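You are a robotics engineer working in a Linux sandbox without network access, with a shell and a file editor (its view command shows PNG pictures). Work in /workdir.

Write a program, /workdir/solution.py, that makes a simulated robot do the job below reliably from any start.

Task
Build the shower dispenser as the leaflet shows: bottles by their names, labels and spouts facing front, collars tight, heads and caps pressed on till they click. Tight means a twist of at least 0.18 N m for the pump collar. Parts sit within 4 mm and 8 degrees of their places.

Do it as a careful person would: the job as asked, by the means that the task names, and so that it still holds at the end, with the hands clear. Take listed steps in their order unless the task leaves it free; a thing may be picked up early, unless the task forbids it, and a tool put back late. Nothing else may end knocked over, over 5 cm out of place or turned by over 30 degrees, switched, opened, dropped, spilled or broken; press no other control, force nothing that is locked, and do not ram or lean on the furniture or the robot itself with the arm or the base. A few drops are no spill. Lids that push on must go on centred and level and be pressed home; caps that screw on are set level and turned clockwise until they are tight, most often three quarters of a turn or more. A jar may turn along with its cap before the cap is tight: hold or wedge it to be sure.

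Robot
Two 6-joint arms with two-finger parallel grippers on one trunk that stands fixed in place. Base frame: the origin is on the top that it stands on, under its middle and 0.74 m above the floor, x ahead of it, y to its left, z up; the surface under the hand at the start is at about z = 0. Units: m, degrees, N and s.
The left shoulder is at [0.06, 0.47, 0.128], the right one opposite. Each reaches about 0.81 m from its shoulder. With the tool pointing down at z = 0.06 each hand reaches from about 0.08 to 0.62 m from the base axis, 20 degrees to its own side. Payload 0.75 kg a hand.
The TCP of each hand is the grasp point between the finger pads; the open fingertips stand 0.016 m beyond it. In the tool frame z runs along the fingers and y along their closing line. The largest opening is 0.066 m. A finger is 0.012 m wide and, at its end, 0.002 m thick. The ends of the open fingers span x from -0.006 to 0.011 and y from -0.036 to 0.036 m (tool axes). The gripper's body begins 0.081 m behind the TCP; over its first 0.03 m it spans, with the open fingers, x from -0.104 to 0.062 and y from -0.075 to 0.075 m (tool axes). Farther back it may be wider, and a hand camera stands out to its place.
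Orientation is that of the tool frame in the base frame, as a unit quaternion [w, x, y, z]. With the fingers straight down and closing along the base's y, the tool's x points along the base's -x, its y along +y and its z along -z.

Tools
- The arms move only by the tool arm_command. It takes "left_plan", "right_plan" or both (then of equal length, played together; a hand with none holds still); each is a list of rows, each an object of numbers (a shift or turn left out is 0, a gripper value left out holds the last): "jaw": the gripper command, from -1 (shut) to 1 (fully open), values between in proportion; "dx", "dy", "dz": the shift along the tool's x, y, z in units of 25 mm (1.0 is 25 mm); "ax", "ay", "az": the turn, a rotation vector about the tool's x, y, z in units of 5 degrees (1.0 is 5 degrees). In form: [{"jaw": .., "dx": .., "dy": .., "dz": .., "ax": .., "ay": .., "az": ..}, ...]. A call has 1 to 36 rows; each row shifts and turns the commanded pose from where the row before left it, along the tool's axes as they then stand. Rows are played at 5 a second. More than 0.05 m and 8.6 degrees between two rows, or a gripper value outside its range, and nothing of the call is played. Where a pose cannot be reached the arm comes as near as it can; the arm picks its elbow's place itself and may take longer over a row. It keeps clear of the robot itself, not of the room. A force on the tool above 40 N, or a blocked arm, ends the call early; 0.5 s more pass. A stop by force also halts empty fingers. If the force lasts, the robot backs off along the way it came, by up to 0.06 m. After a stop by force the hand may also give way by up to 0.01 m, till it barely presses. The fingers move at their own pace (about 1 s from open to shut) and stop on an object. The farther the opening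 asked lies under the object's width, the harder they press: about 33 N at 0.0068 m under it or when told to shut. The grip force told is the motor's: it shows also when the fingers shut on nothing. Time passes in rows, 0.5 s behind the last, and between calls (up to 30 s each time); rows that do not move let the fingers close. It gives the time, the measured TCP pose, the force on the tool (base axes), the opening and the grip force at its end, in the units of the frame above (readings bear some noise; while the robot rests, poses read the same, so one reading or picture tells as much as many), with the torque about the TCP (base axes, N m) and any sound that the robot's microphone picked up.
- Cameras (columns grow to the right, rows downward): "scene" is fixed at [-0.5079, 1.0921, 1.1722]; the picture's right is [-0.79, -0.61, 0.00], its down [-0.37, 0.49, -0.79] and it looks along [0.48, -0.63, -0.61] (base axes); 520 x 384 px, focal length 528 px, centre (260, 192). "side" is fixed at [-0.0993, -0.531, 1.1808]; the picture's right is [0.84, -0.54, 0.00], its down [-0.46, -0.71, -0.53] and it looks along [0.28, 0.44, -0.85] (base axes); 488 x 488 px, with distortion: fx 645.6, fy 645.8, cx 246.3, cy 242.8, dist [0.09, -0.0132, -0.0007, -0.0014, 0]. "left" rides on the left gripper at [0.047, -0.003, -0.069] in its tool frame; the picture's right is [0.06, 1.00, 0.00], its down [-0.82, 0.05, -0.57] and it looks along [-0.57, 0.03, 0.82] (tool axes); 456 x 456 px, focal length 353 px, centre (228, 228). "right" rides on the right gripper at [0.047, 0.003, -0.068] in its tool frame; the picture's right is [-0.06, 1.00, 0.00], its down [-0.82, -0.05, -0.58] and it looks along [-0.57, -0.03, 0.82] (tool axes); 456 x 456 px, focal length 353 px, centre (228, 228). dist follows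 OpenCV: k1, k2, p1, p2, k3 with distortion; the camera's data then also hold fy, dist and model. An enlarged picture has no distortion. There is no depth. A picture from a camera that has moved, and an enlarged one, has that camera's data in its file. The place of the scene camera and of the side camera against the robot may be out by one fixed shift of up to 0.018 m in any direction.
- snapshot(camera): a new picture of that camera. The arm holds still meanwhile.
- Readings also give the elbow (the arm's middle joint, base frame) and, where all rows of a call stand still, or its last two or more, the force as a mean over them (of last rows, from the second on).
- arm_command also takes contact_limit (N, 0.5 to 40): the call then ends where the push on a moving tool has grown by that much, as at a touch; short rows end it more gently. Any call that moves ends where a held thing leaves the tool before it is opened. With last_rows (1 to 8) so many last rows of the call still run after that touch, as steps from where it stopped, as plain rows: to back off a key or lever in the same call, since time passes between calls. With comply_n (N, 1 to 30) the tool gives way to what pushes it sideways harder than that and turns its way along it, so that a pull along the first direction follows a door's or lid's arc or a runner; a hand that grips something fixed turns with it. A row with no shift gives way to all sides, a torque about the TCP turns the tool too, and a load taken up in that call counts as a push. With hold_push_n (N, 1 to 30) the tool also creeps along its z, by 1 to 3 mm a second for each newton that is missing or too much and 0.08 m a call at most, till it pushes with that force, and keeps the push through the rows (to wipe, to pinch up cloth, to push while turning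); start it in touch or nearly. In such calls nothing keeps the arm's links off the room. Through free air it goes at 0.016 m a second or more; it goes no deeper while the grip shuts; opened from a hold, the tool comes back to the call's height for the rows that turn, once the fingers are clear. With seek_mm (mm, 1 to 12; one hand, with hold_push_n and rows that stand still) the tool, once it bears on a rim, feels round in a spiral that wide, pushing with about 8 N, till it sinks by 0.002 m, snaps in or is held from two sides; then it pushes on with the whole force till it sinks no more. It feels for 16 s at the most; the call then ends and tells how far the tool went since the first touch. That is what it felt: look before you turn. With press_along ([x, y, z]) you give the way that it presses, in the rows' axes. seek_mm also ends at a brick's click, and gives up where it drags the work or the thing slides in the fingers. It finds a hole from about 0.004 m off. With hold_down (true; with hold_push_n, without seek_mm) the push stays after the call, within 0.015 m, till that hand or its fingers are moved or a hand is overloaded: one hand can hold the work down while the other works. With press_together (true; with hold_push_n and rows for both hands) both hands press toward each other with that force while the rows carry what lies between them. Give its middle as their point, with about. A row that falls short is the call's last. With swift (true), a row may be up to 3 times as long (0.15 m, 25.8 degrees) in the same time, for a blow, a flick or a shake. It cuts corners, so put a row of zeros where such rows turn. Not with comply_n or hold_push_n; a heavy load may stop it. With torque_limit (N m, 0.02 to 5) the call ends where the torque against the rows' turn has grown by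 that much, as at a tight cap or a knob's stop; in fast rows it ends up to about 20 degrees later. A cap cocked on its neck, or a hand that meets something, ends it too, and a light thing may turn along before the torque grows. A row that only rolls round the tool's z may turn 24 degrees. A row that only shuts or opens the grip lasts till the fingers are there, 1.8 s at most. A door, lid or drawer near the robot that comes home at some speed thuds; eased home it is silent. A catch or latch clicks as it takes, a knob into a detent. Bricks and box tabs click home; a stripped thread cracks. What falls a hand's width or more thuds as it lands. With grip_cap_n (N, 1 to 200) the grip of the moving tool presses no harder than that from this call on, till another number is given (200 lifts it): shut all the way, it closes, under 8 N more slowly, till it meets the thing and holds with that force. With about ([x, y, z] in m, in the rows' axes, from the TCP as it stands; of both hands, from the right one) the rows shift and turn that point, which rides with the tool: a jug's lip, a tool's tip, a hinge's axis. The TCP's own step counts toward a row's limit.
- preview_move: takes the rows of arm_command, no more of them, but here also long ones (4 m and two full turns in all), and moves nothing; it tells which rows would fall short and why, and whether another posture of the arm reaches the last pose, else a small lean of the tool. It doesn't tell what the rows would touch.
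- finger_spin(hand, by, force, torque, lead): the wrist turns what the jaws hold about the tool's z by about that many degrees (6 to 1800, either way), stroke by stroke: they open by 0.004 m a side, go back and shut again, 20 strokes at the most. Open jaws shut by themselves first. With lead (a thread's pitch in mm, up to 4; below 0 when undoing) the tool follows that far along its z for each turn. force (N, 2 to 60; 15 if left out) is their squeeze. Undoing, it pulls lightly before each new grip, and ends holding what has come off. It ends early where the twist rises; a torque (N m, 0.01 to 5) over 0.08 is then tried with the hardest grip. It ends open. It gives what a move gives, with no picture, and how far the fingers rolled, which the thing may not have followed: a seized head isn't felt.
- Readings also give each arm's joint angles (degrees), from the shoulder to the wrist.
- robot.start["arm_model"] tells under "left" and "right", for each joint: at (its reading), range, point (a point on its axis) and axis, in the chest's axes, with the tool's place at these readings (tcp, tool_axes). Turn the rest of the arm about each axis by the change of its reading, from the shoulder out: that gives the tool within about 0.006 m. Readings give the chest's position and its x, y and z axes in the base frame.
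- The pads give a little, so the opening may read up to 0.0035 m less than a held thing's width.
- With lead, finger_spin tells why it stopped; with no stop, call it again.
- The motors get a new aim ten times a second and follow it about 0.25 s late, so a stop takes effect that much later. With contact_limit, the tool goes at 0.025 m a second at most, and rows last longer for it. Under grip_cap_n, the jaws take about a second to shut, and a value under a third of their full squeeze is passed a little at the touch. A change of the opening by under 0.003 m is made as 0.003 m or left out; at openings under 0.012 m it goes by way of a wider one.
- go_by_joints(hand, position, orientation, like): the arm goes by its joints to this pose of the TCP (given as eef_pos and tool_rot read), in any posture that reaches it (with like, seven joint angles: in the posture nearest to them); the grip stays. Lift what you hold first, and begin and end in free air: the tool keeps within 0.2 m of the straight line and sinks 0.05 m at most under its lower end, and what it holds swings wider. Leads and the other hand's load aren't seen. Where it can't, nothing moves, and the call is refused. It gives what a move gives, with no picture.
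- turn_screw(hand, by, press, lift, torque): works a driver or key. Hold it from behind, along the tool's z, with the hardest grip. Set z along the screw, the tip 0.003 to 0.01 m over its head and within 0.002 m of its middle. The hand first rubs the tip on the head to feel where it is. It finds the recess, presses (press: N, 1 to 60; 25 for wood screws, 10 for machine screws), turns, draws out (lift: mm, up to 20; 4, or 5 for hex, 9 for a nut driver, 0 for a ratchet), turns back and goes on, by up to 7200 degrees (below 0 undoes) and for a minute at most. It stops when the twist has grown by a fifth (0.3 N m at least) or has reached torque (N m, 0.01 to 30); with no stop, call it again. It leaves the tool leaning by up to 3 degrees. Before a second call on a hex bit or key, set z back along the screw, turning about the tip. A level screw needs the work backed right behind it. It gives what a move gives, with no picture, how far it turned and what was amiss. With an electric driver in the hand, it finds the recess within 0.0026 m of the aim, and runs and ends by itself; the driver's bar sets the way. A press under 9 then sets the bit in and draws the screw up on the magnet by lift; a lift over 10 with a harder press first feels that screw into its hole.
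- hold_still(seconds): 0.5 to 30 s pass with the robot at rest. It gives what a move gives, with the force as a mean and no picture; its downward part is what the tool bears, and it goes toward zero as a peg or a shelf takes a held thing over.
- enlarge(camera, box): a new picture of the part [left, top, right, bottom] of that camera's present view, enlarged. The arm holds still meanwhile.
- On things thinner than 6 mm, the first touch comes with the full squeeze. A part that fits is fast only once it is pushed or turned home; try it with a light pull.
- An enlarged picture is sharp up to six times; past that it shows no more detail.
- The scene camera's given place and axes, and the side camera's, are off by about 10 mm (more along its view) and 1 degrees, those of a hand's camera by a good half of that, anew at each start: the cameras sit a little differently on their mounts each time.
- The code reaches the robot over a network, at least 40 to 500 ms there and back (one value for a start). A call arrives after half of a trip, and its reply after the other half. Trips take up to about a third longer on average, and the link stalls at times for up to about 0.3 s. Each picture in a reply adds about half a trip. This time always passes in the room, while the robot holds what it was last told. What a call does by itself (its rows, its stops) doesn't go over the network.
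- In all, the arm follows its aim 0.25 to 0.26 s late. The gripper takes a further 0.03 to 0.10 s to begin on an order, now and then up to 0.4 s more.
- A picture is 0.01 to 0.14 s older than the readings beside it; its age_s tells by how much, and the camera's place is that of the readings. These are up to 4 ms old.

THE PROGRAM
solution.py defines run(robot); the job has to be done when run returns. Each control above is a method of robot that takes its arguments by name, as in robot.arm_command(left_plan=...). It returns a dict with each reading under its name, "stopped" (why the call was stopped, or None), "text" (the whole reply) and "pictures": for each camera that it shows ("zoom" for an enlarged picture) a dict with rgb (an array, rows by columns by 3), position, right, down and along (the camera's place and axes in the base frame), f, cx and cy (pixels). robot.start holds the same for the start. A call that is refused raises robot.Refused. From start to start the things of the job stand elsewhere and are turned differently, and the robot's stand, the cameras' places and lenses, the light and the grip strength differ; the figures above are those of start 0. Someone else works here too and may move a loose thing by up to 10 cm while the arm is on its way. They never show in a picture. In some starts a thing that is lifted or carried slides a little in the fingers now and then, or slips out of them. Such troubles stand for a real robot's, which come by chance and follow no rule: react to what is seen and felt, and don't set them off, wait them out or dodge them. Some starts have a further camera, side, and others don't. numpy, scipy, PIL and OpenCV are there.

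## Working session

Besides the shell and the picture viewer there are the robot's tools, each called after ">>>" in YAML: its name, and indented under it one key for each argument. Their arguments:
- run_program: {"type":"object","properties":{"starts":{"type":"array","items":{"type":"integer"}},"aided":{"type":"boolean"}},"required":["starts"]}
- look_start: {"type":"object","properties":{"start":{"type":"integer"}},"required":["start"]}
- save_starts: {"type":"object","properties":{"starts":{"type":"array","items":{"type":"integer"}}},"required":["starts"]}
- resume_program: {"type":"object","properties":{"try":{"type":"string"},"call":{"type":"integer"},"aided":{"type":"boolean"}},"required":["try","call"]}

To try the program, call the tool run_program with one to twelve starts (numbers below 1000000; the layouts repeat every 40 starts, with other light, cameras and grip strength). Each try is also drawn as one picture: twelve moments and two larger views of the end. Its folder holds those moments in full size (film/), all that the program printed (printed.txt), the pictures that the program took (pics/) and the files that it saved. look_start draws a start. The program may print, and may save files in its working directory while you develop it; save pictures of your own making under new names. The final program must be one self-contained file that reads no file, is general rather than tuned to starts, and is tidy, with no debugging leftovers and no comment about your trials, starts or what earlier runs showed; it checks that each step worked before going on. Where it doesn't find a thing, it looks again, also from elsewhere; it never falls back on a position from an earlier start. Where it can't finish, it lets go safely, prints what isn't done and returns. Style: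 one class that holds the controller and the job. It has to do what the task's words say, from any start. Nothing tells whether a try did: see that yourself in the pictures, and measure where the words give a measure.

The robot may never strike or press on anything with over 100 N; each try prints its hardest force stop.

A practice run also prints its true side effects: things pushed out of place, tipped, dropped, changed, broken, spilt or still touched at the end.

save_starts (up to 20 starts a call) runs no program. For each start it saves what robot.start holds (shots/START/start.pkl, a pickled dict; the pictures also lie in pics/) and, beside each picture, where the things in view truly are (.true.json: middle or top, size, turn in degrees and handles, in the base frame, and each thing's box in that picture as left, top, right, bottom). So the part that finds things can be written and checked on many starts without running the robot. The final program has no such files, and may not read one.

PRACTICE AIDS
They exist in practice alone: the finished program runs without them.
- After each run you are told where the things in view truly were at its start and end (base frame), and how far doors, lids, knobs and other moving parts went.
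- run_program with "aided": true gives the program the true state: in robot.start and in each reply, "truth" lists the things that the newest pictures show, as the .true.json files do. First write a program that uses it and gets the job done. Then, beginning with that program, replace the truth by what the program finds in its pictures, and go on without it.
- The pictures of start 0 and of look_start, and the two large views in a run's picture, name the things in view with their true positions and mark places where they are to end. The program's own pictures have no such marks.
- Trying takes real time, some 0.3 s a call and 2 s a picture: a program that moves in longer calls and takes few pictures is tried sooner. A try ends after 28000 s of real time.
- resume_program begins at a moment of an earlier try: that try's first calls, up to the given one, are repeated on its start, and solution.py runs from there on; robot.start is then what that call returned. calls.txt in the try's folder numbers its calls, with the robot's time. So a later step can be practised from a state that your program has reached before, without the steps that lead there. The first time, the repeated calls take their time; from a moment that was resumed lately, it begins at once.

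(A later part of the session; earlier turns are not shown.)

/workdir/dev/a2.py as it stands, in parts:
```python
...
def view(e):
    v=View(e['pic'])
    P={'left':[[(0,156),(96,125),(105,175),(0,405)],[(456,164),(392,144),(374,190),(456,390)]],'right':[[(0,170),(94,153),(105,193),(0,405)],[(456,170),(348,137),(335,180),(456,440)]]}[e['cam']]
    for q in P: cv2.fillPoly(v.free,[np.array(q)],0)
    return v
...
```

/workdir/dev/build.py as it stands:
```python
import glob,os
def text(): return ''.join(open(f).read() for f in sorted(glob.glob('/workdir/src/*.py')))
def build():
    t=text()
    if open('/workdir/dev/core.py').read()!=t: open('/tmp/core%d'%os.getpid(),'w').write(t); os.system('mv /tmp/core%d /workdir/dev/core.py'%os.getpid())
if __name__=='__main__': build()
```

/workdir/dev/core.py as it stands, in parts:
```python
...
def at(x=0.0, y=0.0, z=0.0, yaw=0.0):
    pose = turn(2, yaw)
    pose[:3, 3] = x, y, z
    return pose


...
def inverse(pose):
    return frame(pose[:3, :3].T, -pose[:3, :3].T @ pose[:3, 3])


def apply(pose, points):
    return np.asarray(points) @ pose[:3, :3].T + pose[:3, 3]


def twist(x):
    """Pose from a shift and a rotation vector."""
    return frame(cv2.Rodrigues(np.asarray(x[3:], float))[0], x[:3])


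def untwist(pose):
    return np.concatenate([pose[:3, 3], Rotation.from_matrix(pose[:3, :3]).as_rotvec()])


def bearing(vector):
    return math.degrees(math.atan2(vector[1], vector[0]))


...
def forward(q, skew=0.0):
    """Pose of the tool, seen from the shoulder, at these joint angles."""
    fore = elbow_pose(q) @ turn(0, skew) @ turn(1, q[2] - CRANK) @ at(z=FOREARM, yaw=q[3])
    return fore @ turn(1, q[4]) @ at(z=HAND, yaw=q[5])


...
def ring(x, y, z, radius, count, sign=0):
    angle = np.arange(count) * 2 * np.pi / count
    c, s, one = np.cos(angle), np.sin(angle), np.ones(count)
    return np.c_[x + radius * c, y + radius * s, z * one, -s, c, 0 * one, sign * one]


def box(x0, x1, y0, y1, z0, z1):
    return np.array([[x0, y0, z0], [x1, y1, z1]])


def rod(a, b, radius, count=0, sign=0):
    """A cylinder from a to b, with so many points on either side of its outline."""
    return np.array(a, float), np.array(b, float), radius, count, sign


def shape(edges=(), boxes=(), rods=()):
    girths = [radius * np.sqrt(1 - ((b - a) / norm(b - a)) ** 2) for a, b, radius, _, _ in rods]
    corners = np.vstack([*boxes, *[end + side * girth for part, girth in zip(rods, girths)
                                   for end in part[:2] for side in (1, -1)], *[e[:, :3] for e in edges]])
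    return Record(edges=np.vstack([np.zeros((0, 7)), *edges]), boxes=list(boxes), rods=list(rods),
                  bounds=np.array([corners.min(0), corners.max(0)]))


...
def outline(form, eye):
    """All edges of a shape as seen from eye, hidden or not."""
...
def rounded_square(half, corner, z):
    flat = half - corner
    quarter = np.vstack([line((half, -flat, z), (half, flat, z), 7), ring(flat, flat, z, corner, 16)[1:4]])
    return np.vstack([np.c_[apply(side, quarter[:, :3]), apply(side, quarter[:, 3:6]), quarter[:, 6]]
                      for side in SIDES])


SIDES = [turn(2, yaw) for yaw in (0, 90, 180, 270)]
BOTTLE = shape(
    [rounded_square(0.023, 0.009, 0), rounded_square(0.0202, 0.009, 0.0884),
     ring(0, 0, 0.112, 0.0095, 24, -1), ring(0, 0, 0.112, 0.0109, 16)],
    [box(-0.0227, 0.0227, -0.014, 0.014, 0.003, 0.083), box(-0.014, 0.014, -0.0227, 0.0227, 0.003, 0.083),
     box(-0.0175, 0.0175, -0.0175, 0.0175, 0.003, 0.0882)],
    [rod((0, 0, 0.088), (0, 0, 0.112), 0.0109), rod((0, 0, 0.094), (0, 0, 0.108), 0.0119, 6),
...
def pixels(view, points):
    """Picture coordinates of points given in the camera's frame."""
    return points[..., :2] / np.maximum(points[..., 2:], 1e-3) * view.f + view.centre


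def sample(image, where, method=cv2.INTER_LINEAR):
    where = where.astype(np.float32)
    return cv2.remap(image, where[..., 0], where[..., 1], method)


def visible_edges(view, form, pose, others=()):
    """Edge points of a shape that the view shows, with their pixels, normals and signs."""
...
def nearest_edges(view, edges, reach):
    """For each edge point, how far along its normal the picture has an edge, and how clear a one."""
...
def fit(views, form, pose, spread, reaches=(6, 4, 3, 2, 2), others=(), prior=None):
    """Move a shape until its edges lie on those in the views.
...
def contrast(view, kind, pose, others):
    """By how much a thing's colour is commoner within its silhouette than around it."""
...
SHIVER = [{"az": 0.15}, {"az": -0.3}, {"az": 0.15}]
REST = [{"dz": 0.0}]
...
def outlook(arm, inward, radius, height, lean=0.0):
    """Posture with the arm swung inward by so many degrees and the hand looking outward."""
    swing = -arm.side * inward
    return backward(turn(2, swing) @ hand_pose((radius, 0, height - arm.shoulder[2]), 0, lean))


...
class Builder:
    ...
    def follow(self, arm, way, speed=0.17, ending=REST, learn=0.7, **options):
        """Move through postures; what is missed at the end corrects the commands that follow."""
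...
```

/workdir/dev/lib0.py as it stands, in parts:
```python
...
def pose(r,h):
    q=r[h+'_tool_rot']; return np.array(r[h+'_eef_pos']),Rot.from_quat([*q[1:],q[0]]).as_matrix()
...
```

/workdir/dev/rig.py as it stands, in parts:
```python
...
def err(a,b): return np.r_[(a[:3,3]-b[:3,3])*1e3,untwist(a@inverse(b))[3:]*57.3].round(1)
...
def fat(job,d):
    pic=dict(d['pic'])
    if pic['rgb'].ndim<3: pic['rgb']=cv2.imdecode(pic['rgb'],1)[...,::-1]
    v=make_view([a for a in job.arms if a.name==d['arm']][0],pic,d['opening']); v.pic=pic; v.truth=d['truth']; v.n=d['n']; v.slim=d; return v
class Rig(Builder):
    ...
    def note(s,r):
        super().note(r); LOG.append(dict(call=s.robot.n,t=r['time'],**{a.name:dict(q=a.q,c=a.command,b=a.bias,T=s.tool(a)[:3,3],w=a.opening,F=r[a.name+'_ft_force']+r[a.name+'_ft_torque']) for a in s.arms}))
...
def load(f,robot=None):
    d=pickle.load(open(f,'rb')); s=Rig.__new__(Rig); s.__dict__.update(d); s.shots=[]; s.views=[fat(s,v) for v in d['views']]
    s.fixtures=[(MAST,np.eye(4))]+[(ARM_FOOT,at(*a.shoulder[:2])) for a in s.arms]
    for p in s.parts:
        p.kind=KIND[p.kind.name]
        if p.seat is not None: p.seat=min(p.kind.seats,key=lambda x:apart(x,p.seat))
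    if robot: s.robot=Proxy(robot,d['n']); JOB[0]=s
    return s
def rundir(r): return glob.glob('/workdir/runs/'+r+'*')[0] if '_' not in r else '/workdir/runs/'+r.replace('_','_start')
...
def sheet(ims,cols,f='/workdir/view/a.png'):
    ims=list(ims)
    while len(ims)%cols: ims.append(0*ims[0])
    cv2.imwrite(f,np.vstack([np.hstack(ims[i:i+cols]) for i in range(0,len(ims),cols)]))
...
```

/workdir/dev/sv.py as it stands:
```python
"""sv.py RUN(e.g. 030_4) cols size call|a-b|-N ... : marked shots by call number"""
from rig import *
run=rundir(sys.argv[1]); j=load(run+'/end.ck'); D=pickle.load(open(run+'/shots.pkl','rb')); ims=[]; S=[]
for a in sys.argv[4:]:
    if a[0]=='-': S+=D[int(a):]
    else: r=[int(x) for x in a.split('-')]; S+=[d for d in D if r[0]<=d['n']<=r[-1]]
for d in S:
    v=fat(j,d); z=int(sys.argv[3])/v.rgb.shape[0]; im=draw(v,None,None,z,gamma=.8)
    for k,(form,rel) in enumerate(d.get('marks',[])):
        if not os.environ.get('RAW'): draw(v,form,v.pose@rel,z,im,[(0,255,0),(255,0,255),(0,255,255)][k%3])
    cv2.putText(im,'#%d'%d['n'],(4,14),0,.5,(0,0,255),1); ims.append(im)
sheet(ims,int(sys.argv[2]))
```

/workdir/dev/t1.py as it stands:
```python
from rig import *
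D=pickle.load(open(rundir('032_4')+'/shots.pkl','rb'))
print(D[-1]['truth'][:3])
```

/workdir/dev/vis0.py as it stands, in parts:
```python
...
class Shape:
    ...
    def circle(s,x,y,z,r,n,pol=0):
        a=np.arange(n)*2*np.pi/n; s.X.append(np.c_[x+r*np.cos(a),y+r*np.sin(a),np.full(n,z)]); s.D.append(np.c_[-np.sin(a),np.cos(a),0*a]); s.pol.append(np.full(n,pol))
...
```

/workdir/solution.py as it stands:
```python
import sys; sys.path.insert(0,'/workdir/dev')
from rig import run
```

View /workdir/view/a.png

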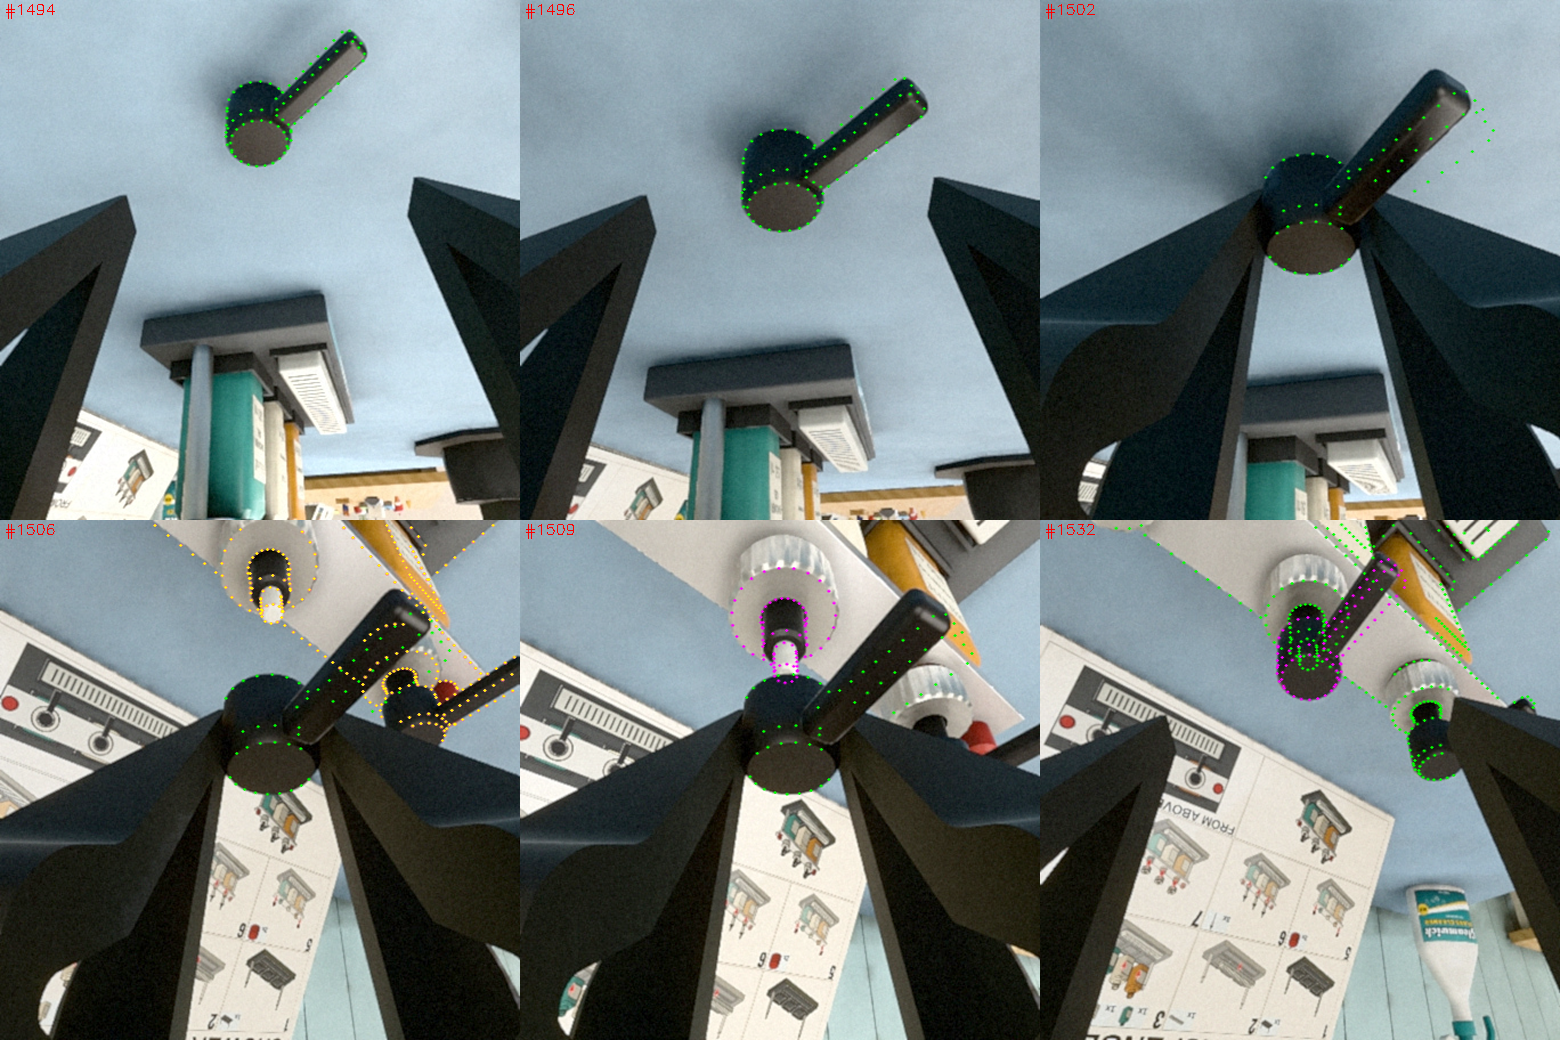

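```bash
cd /workdir/dev
grep -h "sits refit" ../runs/032_start*/log.txt | head -0; for s in 0 2 4 5 8 9 11; do awk '/INSTALL/{k=$3 $4} /sits refit/{if(k~/bottle|gel/)print k,$0}' ../runs/032_start$s/log.txt; done | cut -c1-100;  awk -F'[# ]' '$2>=98 && $2<=160' ../runs/032_start8/log.txt | cut -c1-110; python sv.py 032_8 2 800 105-112 150-160
```

```text
showergel #156    sits refit [0.  1.3 0.5 0.5 0.2 0.4] q0.55 n144 
conditionerbottle #195    sits refit [0.3 1.5 2.2 0.2 0.1 0.6] q0.57 n149 
shampoobottle #236    sits refit [ 0.8  0.6  1.2  0.2 -0.   0.4] q0.61 n149 
showergel #141    sits refit [ 0.3  1.4  0.8  0.6 -0.   0.9] q0.64 n144 
conditionerbottle #181    sits refit [-0.8  1.8  2.7  0.1 -0.  -0.8] q0.57 n150 
shampoobottle #254    sits refit [-0.2  1.6  1.8  0.2  0.1 -2.3] q0.56 n152 
showergel #135    sits refit [ 0.7 -0.7  0.2  0.   0.1  0.6] q0.66 n147 
conditionerbottle #174    sits refit [ 0.1 -0.5  0.4 -0.1 -0.3  1.7] q0.63 n149 
shampoobottle #210    sits refit [ 0.2 -0.3  0.2 -0.2 -0.1 -0.1] q0.67 n147 
showergel #139    sits refit [0.7 0.2 0.2 0.2 0.1 0.1] q0.79 n126 
conditionerbottle #177    sits refit [-0.2 -0.5  1.4  0.   0.2  1.8] q0.68 n151 
shampoobottle #214    sits refit [0.3 0.6 1.2 0.2 0.  1.4] q0.70 n151 
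showergel #158    sits refit [-1.5  0.4  0.5  0.5  1.  -0.4] q0.65 n140 
conditionerbottle #197    sits refit [-0.9  0.2  0.6  0.1  0.2 -0.2] q0.55 n148 
shampoobottle #235    sits refit [-0.1  0.2  0.5  0.3  0.4 -0.6] q0.62 n148 
showergel #135    sits refit [ 0.6 -0.3  1.3  0.2  0.1  0.4] q0.62 n130 
conditionerbottle #175    sits refit [ 0.7 -0.4  0.5 -0.3 -0.3 -0.1] q0.69 n142 
shampoobottle #212    sits refit [ 0.2  0.4  0.2 -0.  -0.4 -0.6] q0.74 n150 
showergel #136    sits refit [ 0.3 -0.2  0.  -0.1 -0.1 -0.4] q0.63 n149 
conditionerbottle #186    sits refit [ 1.1  0.4  0.2 -0.1 -0.  -0. ] q0.77 n131 
shampoobottle #224    sits refit [ 0.2  0.4  0.4  0.4 -0.3 -2.7] q0.62 n145 
#99    sight_dispenser fit [ 1.1  0.  -0.6  0.   0.1 -0.6] q0.87 n137 
#99    sits refit [-0.6  1.2  1.2  0.7 -0.5 -0. ] q0.85 n104 
#99 INSTALL shower gel bottle -0.07 t211
#101  plan left 0 -10 0.20 [ -29   21   91  -13   67 -107] 
#104    take examine [-0.5 -1.9  0.   0.  -0.1 -1.2] q0.50 n130 c0.99
#106    take examine [ 0.5 -0.2 -0.1  0.2 -0.2 -0.2] q0.57 n138 c0.97
#112    grip [ 0.6  0.1  0.3  0.7  2.2 -0.1] q0.71 w0.0446 
#116    grip [-0.1 -0.3 -0.1  0.1 -0.  -0.2] q0.69 w0.0446 
#118    sight_dispenser fit [ 1.2  0.8 -0.8 -0.   0.1 -0.7] q0.91 n122 
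#121    grip [ 0.3 -0.6 -0.5  0.7  0.   0.2] q0.66 w0.0446 
#130    lower [ 0.4  0.6 16.5] -> [-0.3 -1.1 11.8 -0.4 -0.3 -0.3] BLOCKED
#132    grip [-0.6  0.1  0.6 -0.2 -0.  -0.1] q0.71 w0.0446 
#141    lower [-0.2  1.2 16.7] -> [-0.6 -1.8 11.1 -0.5 -0.2 -0.5] BLOCKED
#143    grip [ 0.3  0.  -0.   0.   0.1  0.1] q0.70 w0.0446 
#153    lower [-0.1  0.4 17.9] -> [ 0.5 -1.8  0.3 -0.8 -0.2 -0.3] 
#158    sight_dispenser fit [ 1.   0.6 -0.1 -0.2  0.  -0.6] q0.89 n368 
#158    sits refit [-1.5  0.4  0.5  0.5  1.  -0.4] q0.65 n140 
#158 INSTALL conditioner bottle 0.00 t321
#160  plan left 180 0 0.16 [ -2  14 101  -2  67 139] 
```

View /workdir/view/a.png

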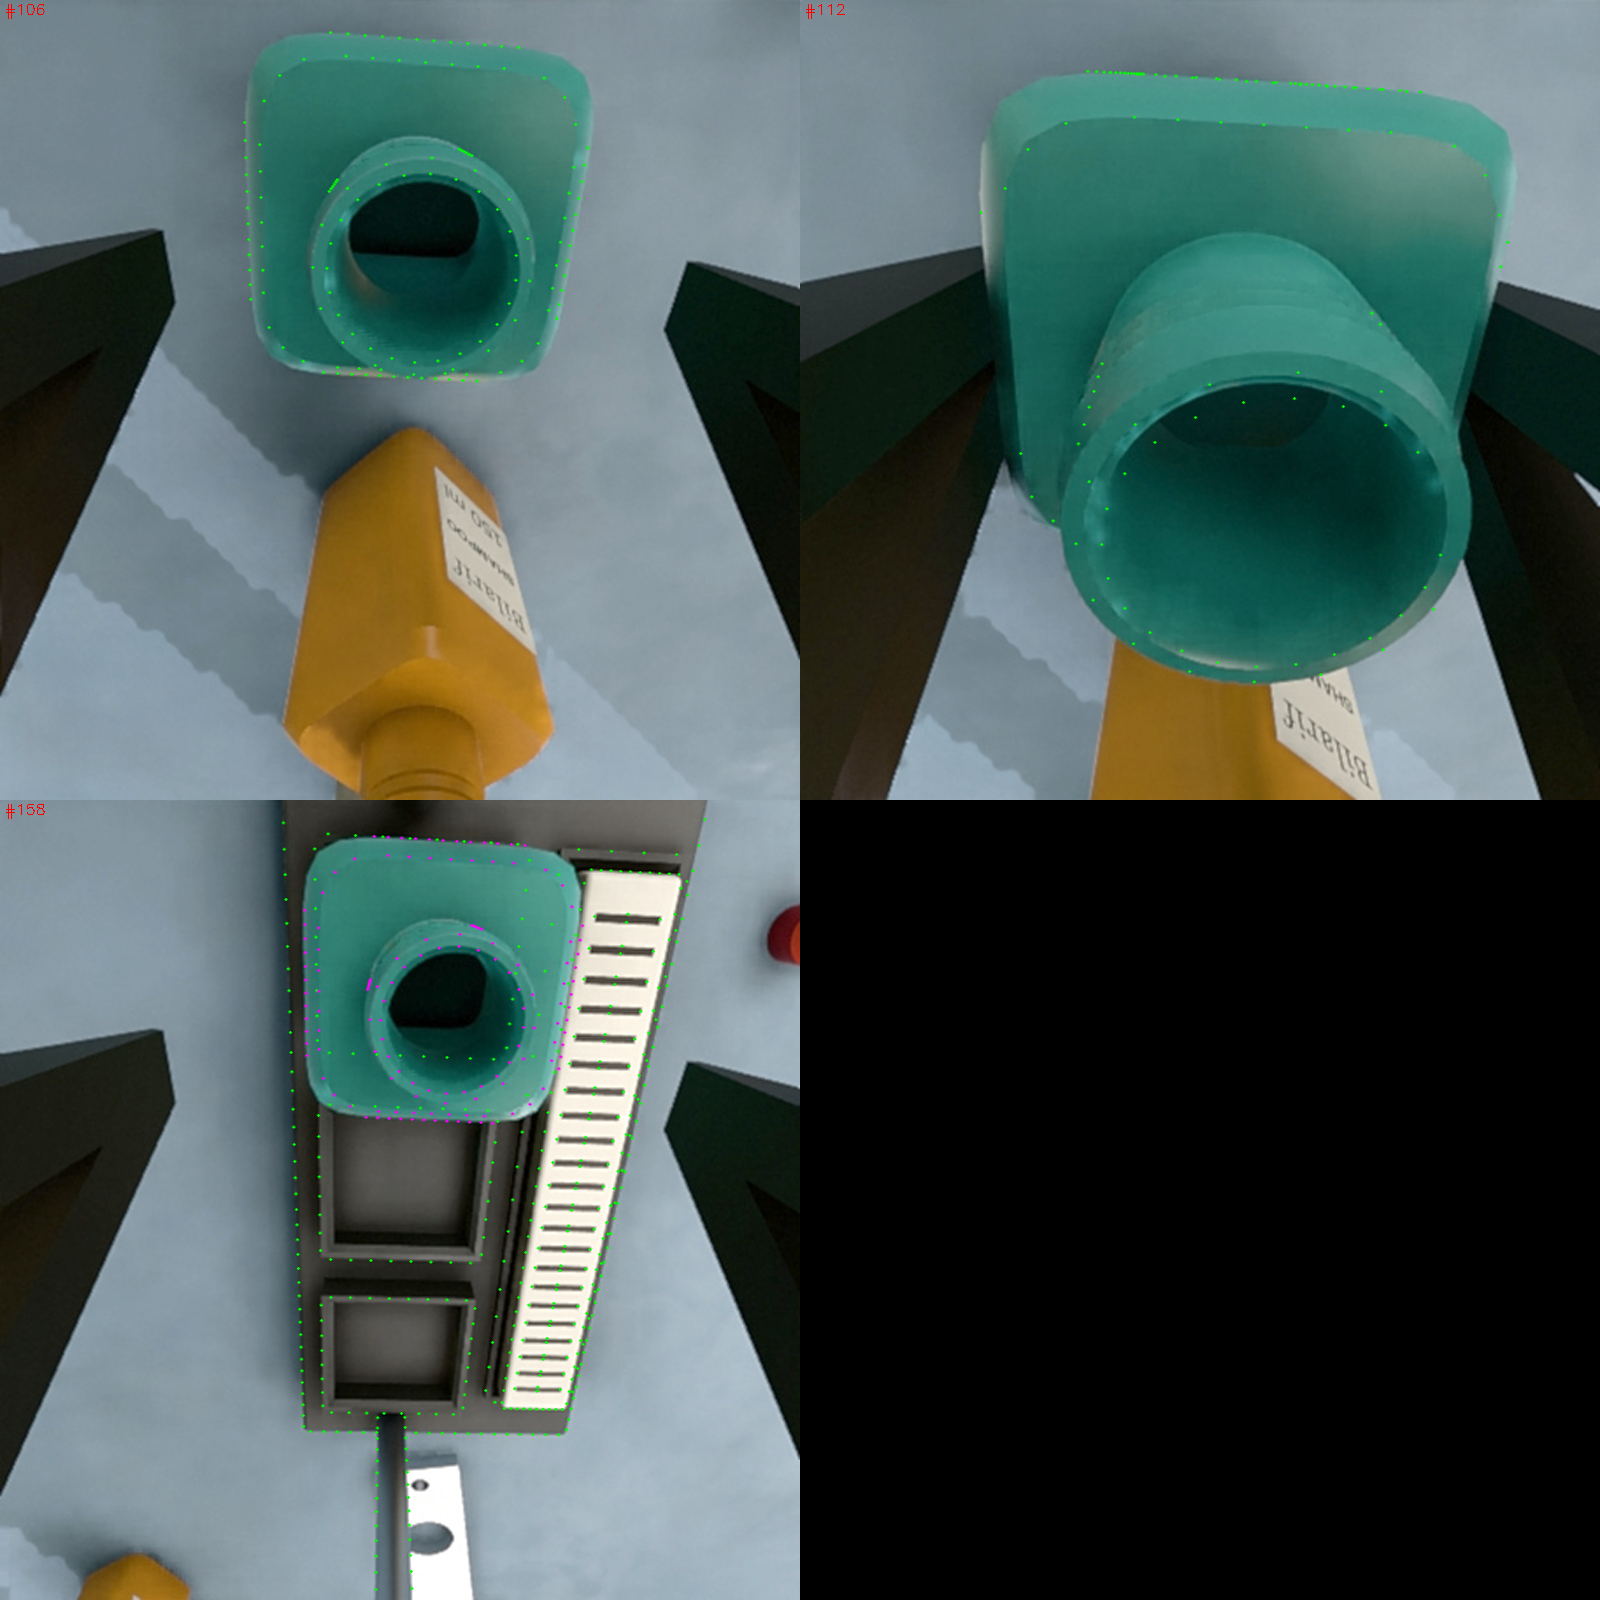

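```bash
cd /workdir/dev && cat > mf.py <<'E'
"""joint shape fit: data(run list, old form) ; refine(fn, params, data)"""
from rig import *
def data(form,runs=('032',),who=('take examine','grip'),maxper=12):
    out=[]
    for d0 in sorted(sum([glob.glob('/workdir/runs/%s_start*'%r) for r in runs],[])):
        j=load(d0+'/end.ck'); D=pickle.load(open(d0+'/shots.pkl','rb')); L={}
        for l in open(d0+'/log.txt'):
            if l[0]=='#': L.setdefault(int(l.split()[0][1:]),[]).append(l)
        k=0; last=''
        for d in D:
            txt=' '.join(L.get(d['n'],[])); m=[r for f,r in d.get('marks',[]) if np.allclose(f.bounds,form.bounds,atol=.0012)]
            if m and any(w in txt for w in who) and k<maxper and ('examine' in txt or 'examine' in last or 'grip' not in who):
                v=fat(j,d); v.tag=d0[-2:].strip('t')+'#%d'%d['n']; out.append(Record(v=v,pose=v.pose@m[-1],prior=v.pose@m[-1])); k+=1
            last=txt
    return out
def refine(fn,P,S,spread=(.002,.002,.0007,.4,.4,3),reaches=(5,4,3,3,2,2,2),sig=.001):
    names=list(P); x=np.array([P[n] for n in names],float); x0=x.copy()
    K=np.diag(1/np.r_[spread[:3],np.radians(spread[3:])]**2)
    for reach in reaches:
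        form=fn(**dict(zip(names,x))); F=[fn(**dict(zip(names,x+1e-5*e))) for e in np.eye(len(x))]
        H=np.eye(len(x))/sig**2; g=-(x-x0)/sig**2; Q=[]
        for s in S:
            v=s.v; r=fit([v],form,s.pose,spread,(reach+2,reach,reach),prior=s.prior); s.pose=r.pose; Q.append(r.quality)
            e=visible_edges(v,form,s.pose); rel=inverse(v.pose)@s.pose; eye=inverse(rel)[:3,3]
            if len(e.points)<8: continue
            gap,clear=nearest_edges(v,e,reach); w=clear/(1+(gap/(.35*reach))**2)**2
            Jp=np.array([((pixels(v,apply(rel,outline(f,eye)[e.index,:3]))-e.where)*e.normal).sum(1)/1e-5 for f in F]).T
            Jq=np.array([((pixels(v,apply(rel@twist(1e-5*u),e.points))-e.where)*e.normal).sum(1)/1e-5 for u in np.eye(6)]).T
            A=inv(Jq.T*w@Jq+K); B=Jp.T*w@Jq; b=Jq.T*w@gap-K@untwist(inverse(s.prior)@s.pose)
            H+=Jp.T*w@Jp-B@A@B.T; g+=Jp.T*w@gap-B@A@b
        x=x+1.3*solve(H,g); print('q %.3f'%np.mean(Q),end=' ')
    print('\n',{n:'%.2f±%.2f'%(a*1e3,b*1e3) for n,a,b in zip(names,x,np.sqrt(np.diag(inv(H))))})
    E=np.array([untwist(inverse(s.prior)@s.pose) for s in S]); print(' n',len(S),'dz %.2f sd %.2f'%(E[:,2].mean()*1e3,E[:,2].std()*1e3),'tilt sd',(E[:,3:5].std(0)*57.3).round(2))
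    return fn(**dict(zip(names,x)))
def upright(S,z):
    for s in S: s.prior=at(*apply(s.pose,(0,0,.05))[:2]*0+s.pose[:2,3],z,bearing(s.pose[:,0]))
    return S
def crops(S,form,size=400,cols=4,pad=12,gamma=.8):
    ims=[]
    for s in S:
        e=visible_edges(s.v,form,s.pose).where; c=(e.min(0)+e.max(0))/2; r=np.ptp(e,axis=0).max()/2+pad; z=size/(2*r)
        M=np.array([[z,0,size/2-z*c[0]],[0,z,size/2-z*c[1]]]); im=cv2.warpAffine((255*(s.v.pic['rgb'][...,::-1]/255.)**gamma).astype(np.uint8),M,(size,size),flags=cv2.INTER_CUBIC)
        for p in e: cv2.circle(im,tuple(np.round((M[:,:2]@p+M[:,2])*16).astype(int).tolist()),18,(255,0,255),-1,cv2.LINE_AA,4)
        cv2.putText(im,s.v.tag,(4,14),0,.5,(0,0,255),1); ims.append(im)
    sheet(ims,cols)
E
cat > m1.py <<'E'
from mf import *
S=upright(data(BOTTLE,maxper=6),0)
def bottle(foot,footz,top,topc,topz,ri,ro,nz,thread,cr,half,sr,sz):
    f=half-cr
    return shape([rounded_square(foot,.009,footz),rounded_square(top,topc,topz),ring(0,0,nz,ri,24,0),ring(0,0,nz,ro,24)],
     [box(-0.0227, 0.0227, -0.014, 0.014, 0.003, 0.083), box(-0.014, 0.014, -0.0227, 0.0227, 0.003, 0.083),box(-0.0175, 0.0175, -0.0175, 0.0175, 0.003, topz-.0002)],
     [rod((0,0,.088),(0,0,nz),ro-.0001),rod((0,0,.094),(0,0,.108),thread,6),
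      *[rod(*apply(side,[(f,f,.003),(f,f,.083)]),cr,14) for side in SIDES],
      *[rod(*apply(side,[(half-sr,-.013,sz),(half-sr,.013,sz)]),sr,12) for side in SIDES]])
F=refine(bottle,dict(foot=.023,footz=0,top=.0202,topc=.009,topz=.0884,ri=.0105,ro=.012,nz=.112,thread=.0122,cr=.009,half=.023,sr=.005,sz=.083),S)
crops(S[::4][:12],F)
E
python m1.py
```

```text
q 0.684 q 0.679 q 0.631 q 0.636 q 0.565 q 0.576 q 0.581 
 {'foot': '22.65±0.12', 'footz': '0.03±0.66', 'top': '19.94±0.05', 'topc': '8.14±0.09', 'topz': '88.15±0.23', 'ri': '10.15±0.03', 'ro': '11.42±0.03', 'nz': '112.31±0.17', 'thread': '11.95±0.03', 'cr': '8.81±0.08', 'half': '22.99±0.06', 'sr': '4.34±0.13', 'sz': '83.17±0.24'}
 n 51 dz -0.02 sd 0.73 tilt sd [0.24 0.22]
```

View /workdir/view/a.png

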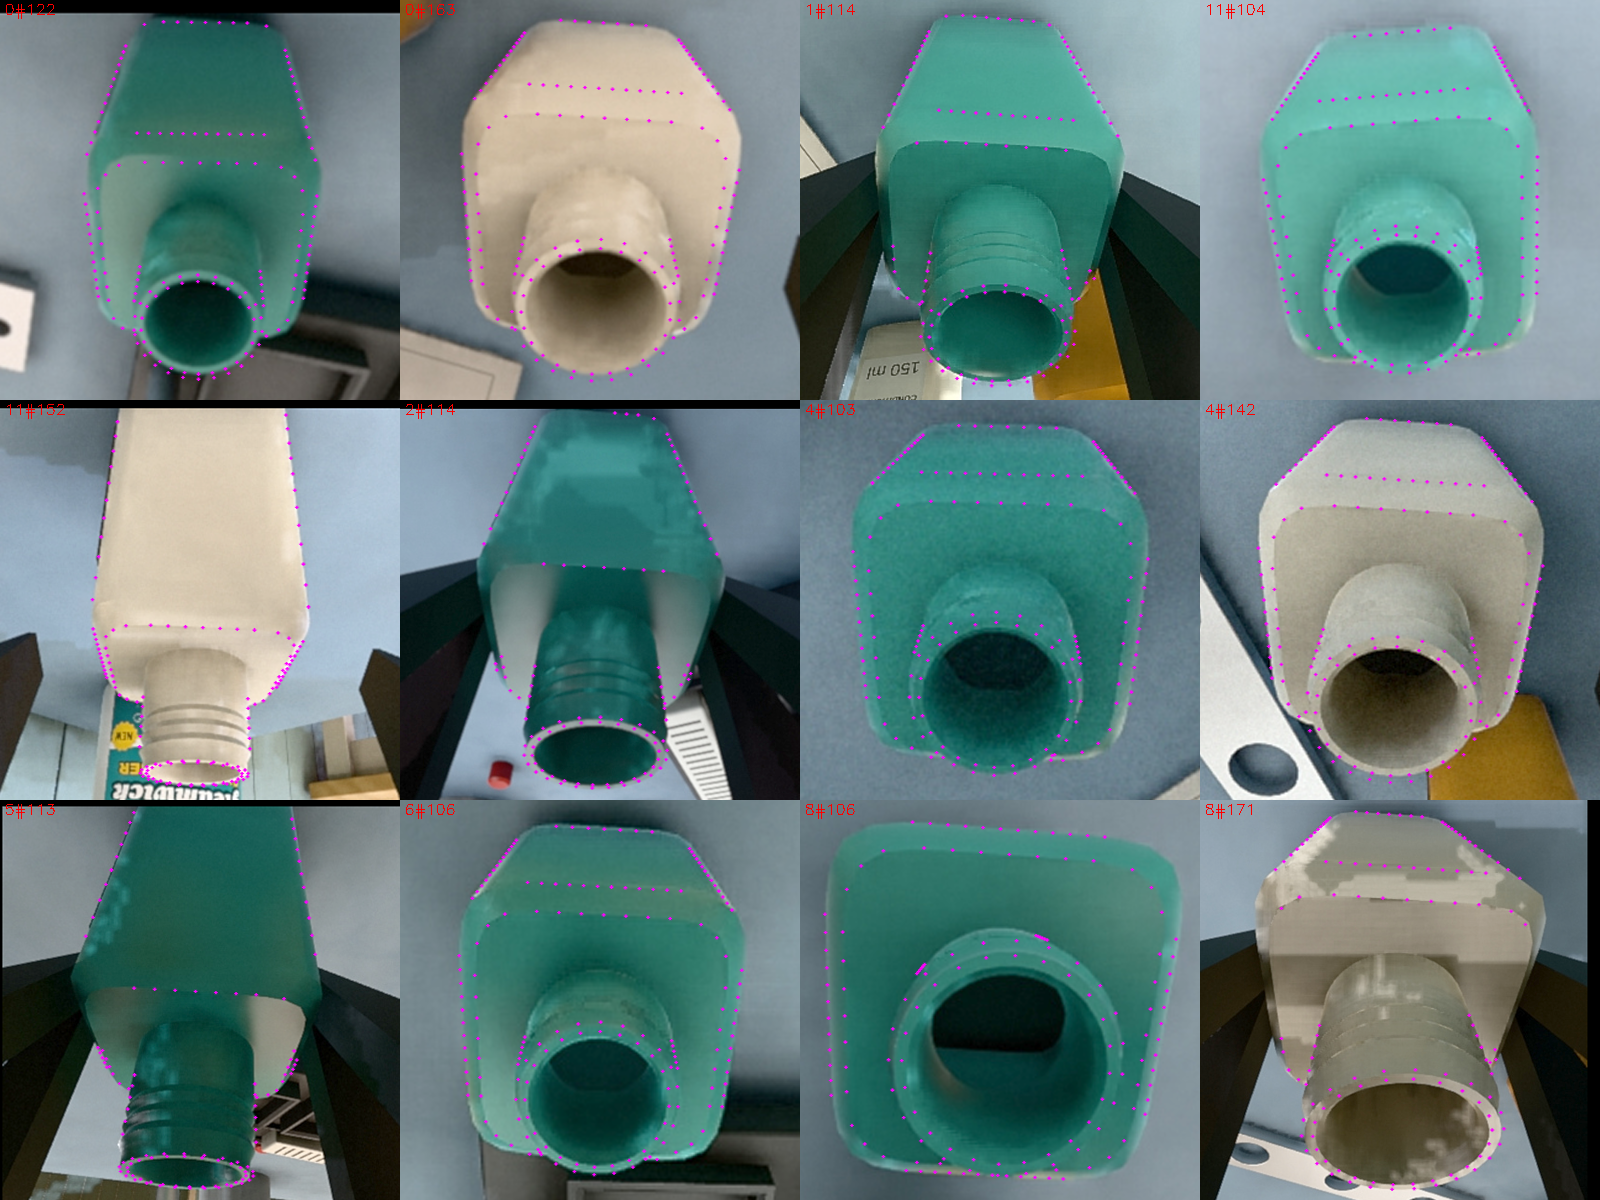

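```bash
cd /workdir/dev && cat > c1.py <<'E'
from mf import *
def tc(view,a,b):
    colours = view.rgb[::4, ::4][view.free[::4, ::4] > 0] + 1
    red, green, blue = colours.T
    bl = colours[(blue > a * red) & (green > b * red) & (blue > 0.98 * green) & (green > 50)]
    return (np.median(bl, 0) if len(bl) > 600 else TABLE_COLOUR),len(bl)
for kind in (LOCK_CAP,DRIP_GRID,LOCK_BAR):
  for s in data(kind.form,who=('take examine',),maxper=3):
    v=s.v; t,n=tc(v,1.15,1.05); t2,n2=tc(v,1.04,1.02); top=kind.form.bounds[1,2]
    P=np.array([[x,y,top] for x in ((-.003,0,.003) if kind is LOCK_CAP else (-.011,.011)) for y in ((-.003,0,.003) if kind is LOCK_CAP else (-.036,.036))])
    c=np.median(sample(v.rgb,pixels(v,apply(inverse(v.pose)@s.pose,P))[None])[0],0); r,g,b=np.log((c+5)/(t2+5))
    print(kind.name[-4:],v.tag,t.round(),n,t2.round(),n2,c.round(),'RG %.2f GB %.2f RB %.2f G %.2f'%(r-g,g-b,r-b,g),'c%.2f'%contrast(v,kind,s.pose,[]))
E
python c1.py | awk 'NR<=21 || NR%2==0'
```

```text
 cap 0#283 [124. 138. 147.] 9067 [123. 138. 146.] 9474 [166.  45.  30.] RG 1.35 GB 0.42 RB 1.76 G -1.06 c0.95
 cap 0#285 [120. 134. 143.] 9148 [120. 134. 142.] 9621 [156.  48.  34.] RG 1.22 GB 0.35 RB 1.57 G -0.97 c0.93
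 cap 0#325 [165. 189. 203.] 8763 [164. 188. 202.] 9170 [209.  70.  54.] RG 1.18 GB 0.32 RB 1.50 G -0.94 c0.96
 cap 11#284 [153. 170. 181.] 4220 [156. 172. 183.] 5563 [232. 125. 112.] RG 0.70 GB 0.16 RB 0.86 G -0.31 c0.80
 cap 11#286 [132. 147. 157.] 3656 [139. 154. 163.] 5790 [209. 110.  98.] RG 0.72 GB 0.17 RB 0.89 G -0.32 c0.81
 cap 2#300 [119. 142. 162.] 8306 [119. 141. 162.] 8521 [160.  45.  38.] RG 1.35 GB 0.29 RB 1.65 G -1.07 c0.95
 cap 2#302 [102. 121. 139.] 8851 [102. 121. 138.] 9076 [133.  40.  33.] RG 1.29 GB 0.28 RB 1.57 G -1.04 c0.91
 cap 2#354 [118. 141. 161.] 9350 [118. 141. 161.] 9494 [153.  44.  35.] RG 1.34 GB 0.33 RB 1.67 G -1.09 c0.98
 cap 4#256 [ 97. 118. 131.] 8933 [ 97. 117. 130.] 9211 [128.  36.  24.] RG 1.36 GB 0.44 RB 1.80 G -1.09 c0.92
 cap 4#258 [103. 125. 139.] 9961 [102. 124. 138.] 10261 [129.  38.  26.] RG 1.33 GB 0.43 RB 1.76 G -1.10 c0.85
 cap 4#306 [103. 124. 138.] 9903 [102. 124. 137.] 10187 [126.  35.  24.] RG 1.36 GB 0.45 RB 1.81 G -1.16 c0.94
 cap 5#265 [104. 118. 124.] 8636 [106. 119. 126.] 9874 [158.  32.  10.] RG 1.60 GB 0.98 RB 2.58 G -1.21 c0.24
 cap 5#276 [117. 132. 139.] 8613 [118. 133. 140.] 9839 [179.  37.  12.] RG 1.59 GB 0.95 RB 2.54 G -1.19 c0.23
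 cap 5#287 [113. 128. 135.] 8596 [115. 129. 136.] 9847 [174.  36.  12.] RG 1.59 GB 0.92 RB 2.51 G -1.18 c0.23
 cap 8#282 [138. 158. 170.] 10361 [138. 157. 170.] 10433 [183.  51.  33.] RG 1.33 GB 0.46 RB 1.79 G -1.06 c0.92
 cap 8#284 [119. 136. 147.] 10132 [119. 136. 147.] 10196 [154.  45.  29.] RG 1.29 GB 0.45 RB 1.73 G -1.04 c0.91
 cap 8#334 [108. 125. 136.] 10710 [108. 125. 136.] 10711 [148.  33.  15.] RG 1.54 GB 0.73 RB 2.28 G -1.24 c0.38
grid 0#70 [126. 140. 149.] 7704 [126. 140. 149.] 7910 [218. 204. 187.] RG 0.17 GB 0.15 RB 0.31 G 0.37 c1.00
grid 0#72 [112. 126. 134.] 7548 [112. 126. 135.] 7726 [194. 181. 165.] RG 0.18 GB 0.15 RB 0.33 G 0.35 c1.00
grid 1#69 [146. 176. 186.] 7261 [146. 176. 186.] 7320 [247. 249. 228.] RG 0.18 GB 0.14 RB 0.32 G 0.34 c1.00
grid 1#71 [131. 159. 167.] 7098 [131. 159. 167.] 7143 [220. 222. 201.] RG 0.18 GB 0.15 RB 0.32 G 0.33 c0.99
grid 10#70 [ 94. 115. 130.] 7496 [ 94. 115. 130.] 7548 [168. 168. 160.] RG 0.19 GB 0.17 RB 0.36 G 0.37 c1.00
grid 11#70 [164. 186. 201.] 8668 [164. 186. 200.] 8755 [254. 251. 234.] RG 0.14 GB 0.14 RB 0.27 G 0.29 c1.00
grid 2#72 [113. 137. 159.] 8423 [113. 137. 159.] 8518 [95. 96. 93.] RG 0.18 GB 0.17 RB 0.35 G -0.35 c1.00
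grid 4#68 [109. 132. 146.] 7273 [110. 132. 146.] 7336 [152. 153. 147.] RG 0.17 GB 0.14 RB 0.31 G 0.15 c0.99
grid 5#70 [115. 130. 137.] 8006 [115. 130. 137.] 8340 [101.  92.  82.] RG 0.20 GB 0.16 RB 0.36 G -0.33 c1.00
grid 6#68 [122. 148. 158.] 7959 [122. 148. 158.] 7988 [225. 225. 207.] RG 0.18 GB 0.15 RB 0.33 G 0.41 c1.00
grid 7#70 [164. 191. 205.] 6713 [163. 190. 205.] 6797 [126. 127. 123.] RG 0.15 GB 0.10 RB 0.25 G -0.40 c0.99
grid 8#68 [110. 127. 137.] 8530 [109. 127. 137.] 8606 [94. 91. 84.] RG 0.17 GB 0.15 RB 0.32 G -0.32 c0.97
grid 9#68 [111. 130. 144.] 7743 [111. 130. 144.] 7772 [206. 200. 186.] RG 0.19 GB 0.16 RB 0.35 G 0.41 c0.99
 bar 0#243 [119. 134. 142.] 6868 [120. 135. 144.] 7478 [209. 193. 180.] RG 0.19 GB 0.12 RB 0.32 G 0.34 c0.99
 bar 11#239 [145. 163. 175.] 7962 [145. 163. 175.] 8051 [228. 215. 203.] RG 0.18 GB 0.12 RB 0.30 G 0.27 c0.99
 bar 2#261 [ 95. 115. 131.] 6637 [ 95. 115. 131.] 6725 [86. 84. 84.] RG 0.20 GB 0.14 RB 0.34 G -0.29 c0.99
 bar 4#217 [ 96. 119. 134.] 7642 [ 96. 119. 134.] 7725 [79. 78. 76.] RG 0.21 GB 0.14 RB 0.35 G -0.40 c0.99
 bar 5#225 [ 97. 109. 116.] 4801 [104. 118. 125.] 6730 [211. 197. 185.] RG 0.18 GB 0.12 RB 0.30 G 0.50 c1.00
 bar 8#242 [124. 143. 155.] 8149 [124. 143. 155.] 8233 [117. 110. 106.] RG 0.19 GB 0.12 RB 0.31 G -0.25 c0.99
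 bar 9#219 [121. 142. 155.] 7683 [121. 142. 155.] 7757 [179. 173. 168.] RG 0.19 GB 0.12 RB 0.30 G 0.19 c0.99
```

```bash
cd /workdir/dev && cat > t1.py <<'E'
from rig import *
for r in ('032_0','032_11','032_8'):
  L=pickle.load(open(rundir(r)+'/log.pkl','rb'))
  for n in ('left','right'):
    last=None; k=0
    for l in L:
        a=l[n]
        if abs(abs(a['q'][0])-15)<3 and abs(a['q'][1]+30)<3 and (last is None or abs(a['c']-last).max()>1e-6):
            last=a['c']; k+=1
            if k<9: print(r,n,l['call'],(a['c']-a['q']).round(1),a['b'].round(1),err(forward(a['c']),forward(a['q'])))
E
python t1.py; grep -l go_by_joints ../runs/*/calls.txt | head
```

```text
032_0 left 2 [-1.9 -0.1 -0.4  1.   0.5 -1.7] [0. 0. 0. 0. 0. 0.] [-0.6 -2.5  2.1  1.2  0.3  0. ]
032_0 left 32 [-2.1 -0.  -0.1  1.2  0.1 -1.5] [-1.   0.7 -0.   1.   0.3 -1. ] [-1.  -3.3  0.4  1.1 -0.3 -0.4]
032_0 left 323 [-0.7  0.2 -0.1  0.6  0.1 -0.5] [-0.   0.9  0.2 -0.   0.1  0.3] [ 0.1 -0.6 -0.3  0.6  0.1 -0.1]
032_0 left 631 [-0.7 -0.3  0.1  0.7  0.2 -0.5] [ 0.   0.8  0.3 -0.2  0.   0.4] [-1.5  0.4  0.5  0.7 -0.2  0. ]
032_0 left 740 [-1.3  0.2 -0.4  1.1  0.6 -1.2] [0.  1.  0.  0.  0.3 0.3] [-0.8 -0.3  1.6  1.2  0.1  0.1]
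032_0 left 1492 [-1.2  0.3 -0.6  1.   0.7 -1. ] [ 0.2  1.  -0.1 -0.2  0.2  0.6] [-0.4 -0.8  2.   1.1  0.2 -0. ]
032_0 right 1 [ 0.7 -0.3  0.4 -0.6  0.   0.1] [0. 0. 0. 0. 0. 0.] [-1.8 -0.  -1.  -0.6 -0.   0.4]
032_0 right 33 [ 1.2  0.7 -1.1 -1.   0.4  1.4] [ 0.5  0.3  0.3 -0.4 -0.   0.1] [ 3.1 -0.2  3.1 -1.1  0.3 -0.4]
032_0 right 63 [ 1.3 -0.7  0.4 -0.5 -0.1  1. ] [ 0.6  0.3  0.3 -0.7  0.2  0.3] [-3.2  2.1  0.3 -0.4 -0.5  0.3]
032_0 right 559 [ 0.9  0.1 -0.1 -0.7  0.5  0.8] [-0.1  0.   1.   0.5 -0.6 -0. ] [-1.3  0.5  0.1 -0.8  0.4 -0. ]
032_0 right 668 [ 0.8 -0.3  0.3 -0.7  0.2  0.3] [ 0.3  0.4  0.5  0.1 -0.2 -0.1] [-2.2 -0.  -0.7 -0.7  0.1  0.4]
032_0 right 1451 [ 0.8 -0.6 -0.3 -0.7  0.2  0.1] [0. 0. 0. 0. 0. 0.] [-1.6 -0.1  3.9 -0.5 -0.9  0.6]
032_0 right 1570 [ 0.7 -0.8 -0.1 -0.5  0.1  0.4] [ 0.3  0.2 -0.2 -0.5  0.  -0. ] [-2.3  0.3  3.4 -0.2 -0.9  0.2]
032_11 left 2 [ 0.  -0.4  0.4  0.2  0.1 -0. ] [0. 0. 0. 0. 0. 0.] [-2.6  0.2 -0.8  0.1  0.2  0.1]
032_11 left 32 [-0.6 -0.5  0.5  0.2 -0.2 -0.6] [-0.2  0.1  0.5 -0.1 -0.2 -0.3] [-2.3 -1.1 -0.5  0.1 -0.3 -0. ]
032_11 left 102 [ 0.6 -0.5  0.6 -0.4 -0.1 -0. ] [ 0.2  0.2 -0.3 -0.9  0.2  0.3] [-2.1  1.5 -1.3 -0.3  0.1  0.5]
032_11 left 225 [ 0.3 -0.5  0.5 -0.1  0.1 -0.1] [ 0.1  0.2 -0.2 -0.9  0.2  0.3] [-2.7  1.4 -0.9 -0.1  0.1  0.3]
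032_11 right 1 [ 0.5 -0.4  0.4 -0.2  0.1  0.2] [0. 0. 0. 0. 0. 0.] [-2.2  0.2 -0.8 -0.3  0.   0.2]
032_11 right 33 [ 0.3  0.3 -0.7 -0.6  0.4  0.6] [ 0.4  0.3  0.3 -0.2 -0.   0.1] [ 0.8 -1.1  2.6 -0.6  0.2 -0.4]
032_11 right 63 [ 0.1 -0.8  0.9 -0.4 -0.5  0.1] [ 0.   0.1  0.5 -0.4 -0.2  0.1] [-2.3 -1.8 -1.7 -0.3 -0.5 -0.1]
032_11 right 148 [ 0.5 -0.9  0.3 -0.2  0.6  0.7] [-0.1  0.4  0.3  0.5 -0.1 -0.1] [-5.1 -0.1  1.6 -0.1 -0.1 -0.2]
032_11 right 237 [ 0.1 -0.8  0.4 -0.   0.2  0.1] [-0.  -0.   1.   0.4 -0.7  0.2] [-3.7 -0.8  0.7  0.  -0.1 -0.1]
032_8 left 2 [-2.  -0.3 -0.1  1.1  0.2 -1.7] [0. 0. 0. 0. 0. 0.] [-1.1 -2.6  1.3  1.3  0.1  0. ]
032_8 left 32 [-1.2 -0.   0.3  0.6 -0.4 -1.2] [-0.7  0.5  0.2  0.8 -0.1 -0.6] [-0.  -2.2 -1.6  0.6 -0.3  0.1]
032_8 right 1 [ 1.2 -0.5  0.2 -0.9  0.7  0.9] [0. 0. 0. 0. 0. 0.] [-4.2  0.1  0.7 -1.   0.2  0.1]
032_8 right 33 [ 1.8  0.5 -0.9 -0.9  0.4  1.8] [ 0.9  0.2  0.2 -0.7  0.4  0.7] [ 2.3  1.9  2.6 -1.1  0.4 -0.2]
032_8 right 63 [ 1.3 -0.4  0.3 -0.7 -0.2  0.9] [ 0.8  0.2  0.2 -0.8  0.   0.9] [-1.6  1.7 -0.1 -0.6 -0.5  0.3]
```

```bash
cd /workdir && cat > dev/x1.py <<'E'
from rig import *
def run(robot):
    j=Rig(robot)
    for arm in j.arms:
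        q=outlook(arm,15,.2,.28); P=at(*arm.shoulder)@forward(q); x,y,z,w=Rotation.from_matrix(P[:3,:3]).as_quat()
        r=j.robot.go_by_joints(hand=arm.name,position=P[:3,3].tolist(),orientation=[w,x,y,z]); j.note(r); arm.command=q; arm.parked=True
        print(r['text'][:300].split('\n')[0],r['time'],(q-arm.q).round(2),err(forward(q),forward(arm.q)))
        for inw,rad in ((15,.2),(50,.35),(-10,.3),(15,.2)):
            t=outlook(arm,inw,rad,.28); j.follow(arm,[t],ending=SHIVER+REST,learn=0); print((t-arm.q).round(2),err(forward(t),forward(arm.q)))
E
sed -i 's/from rig import run/from x1 import run/' solution.py
```

```text
(no output)
```

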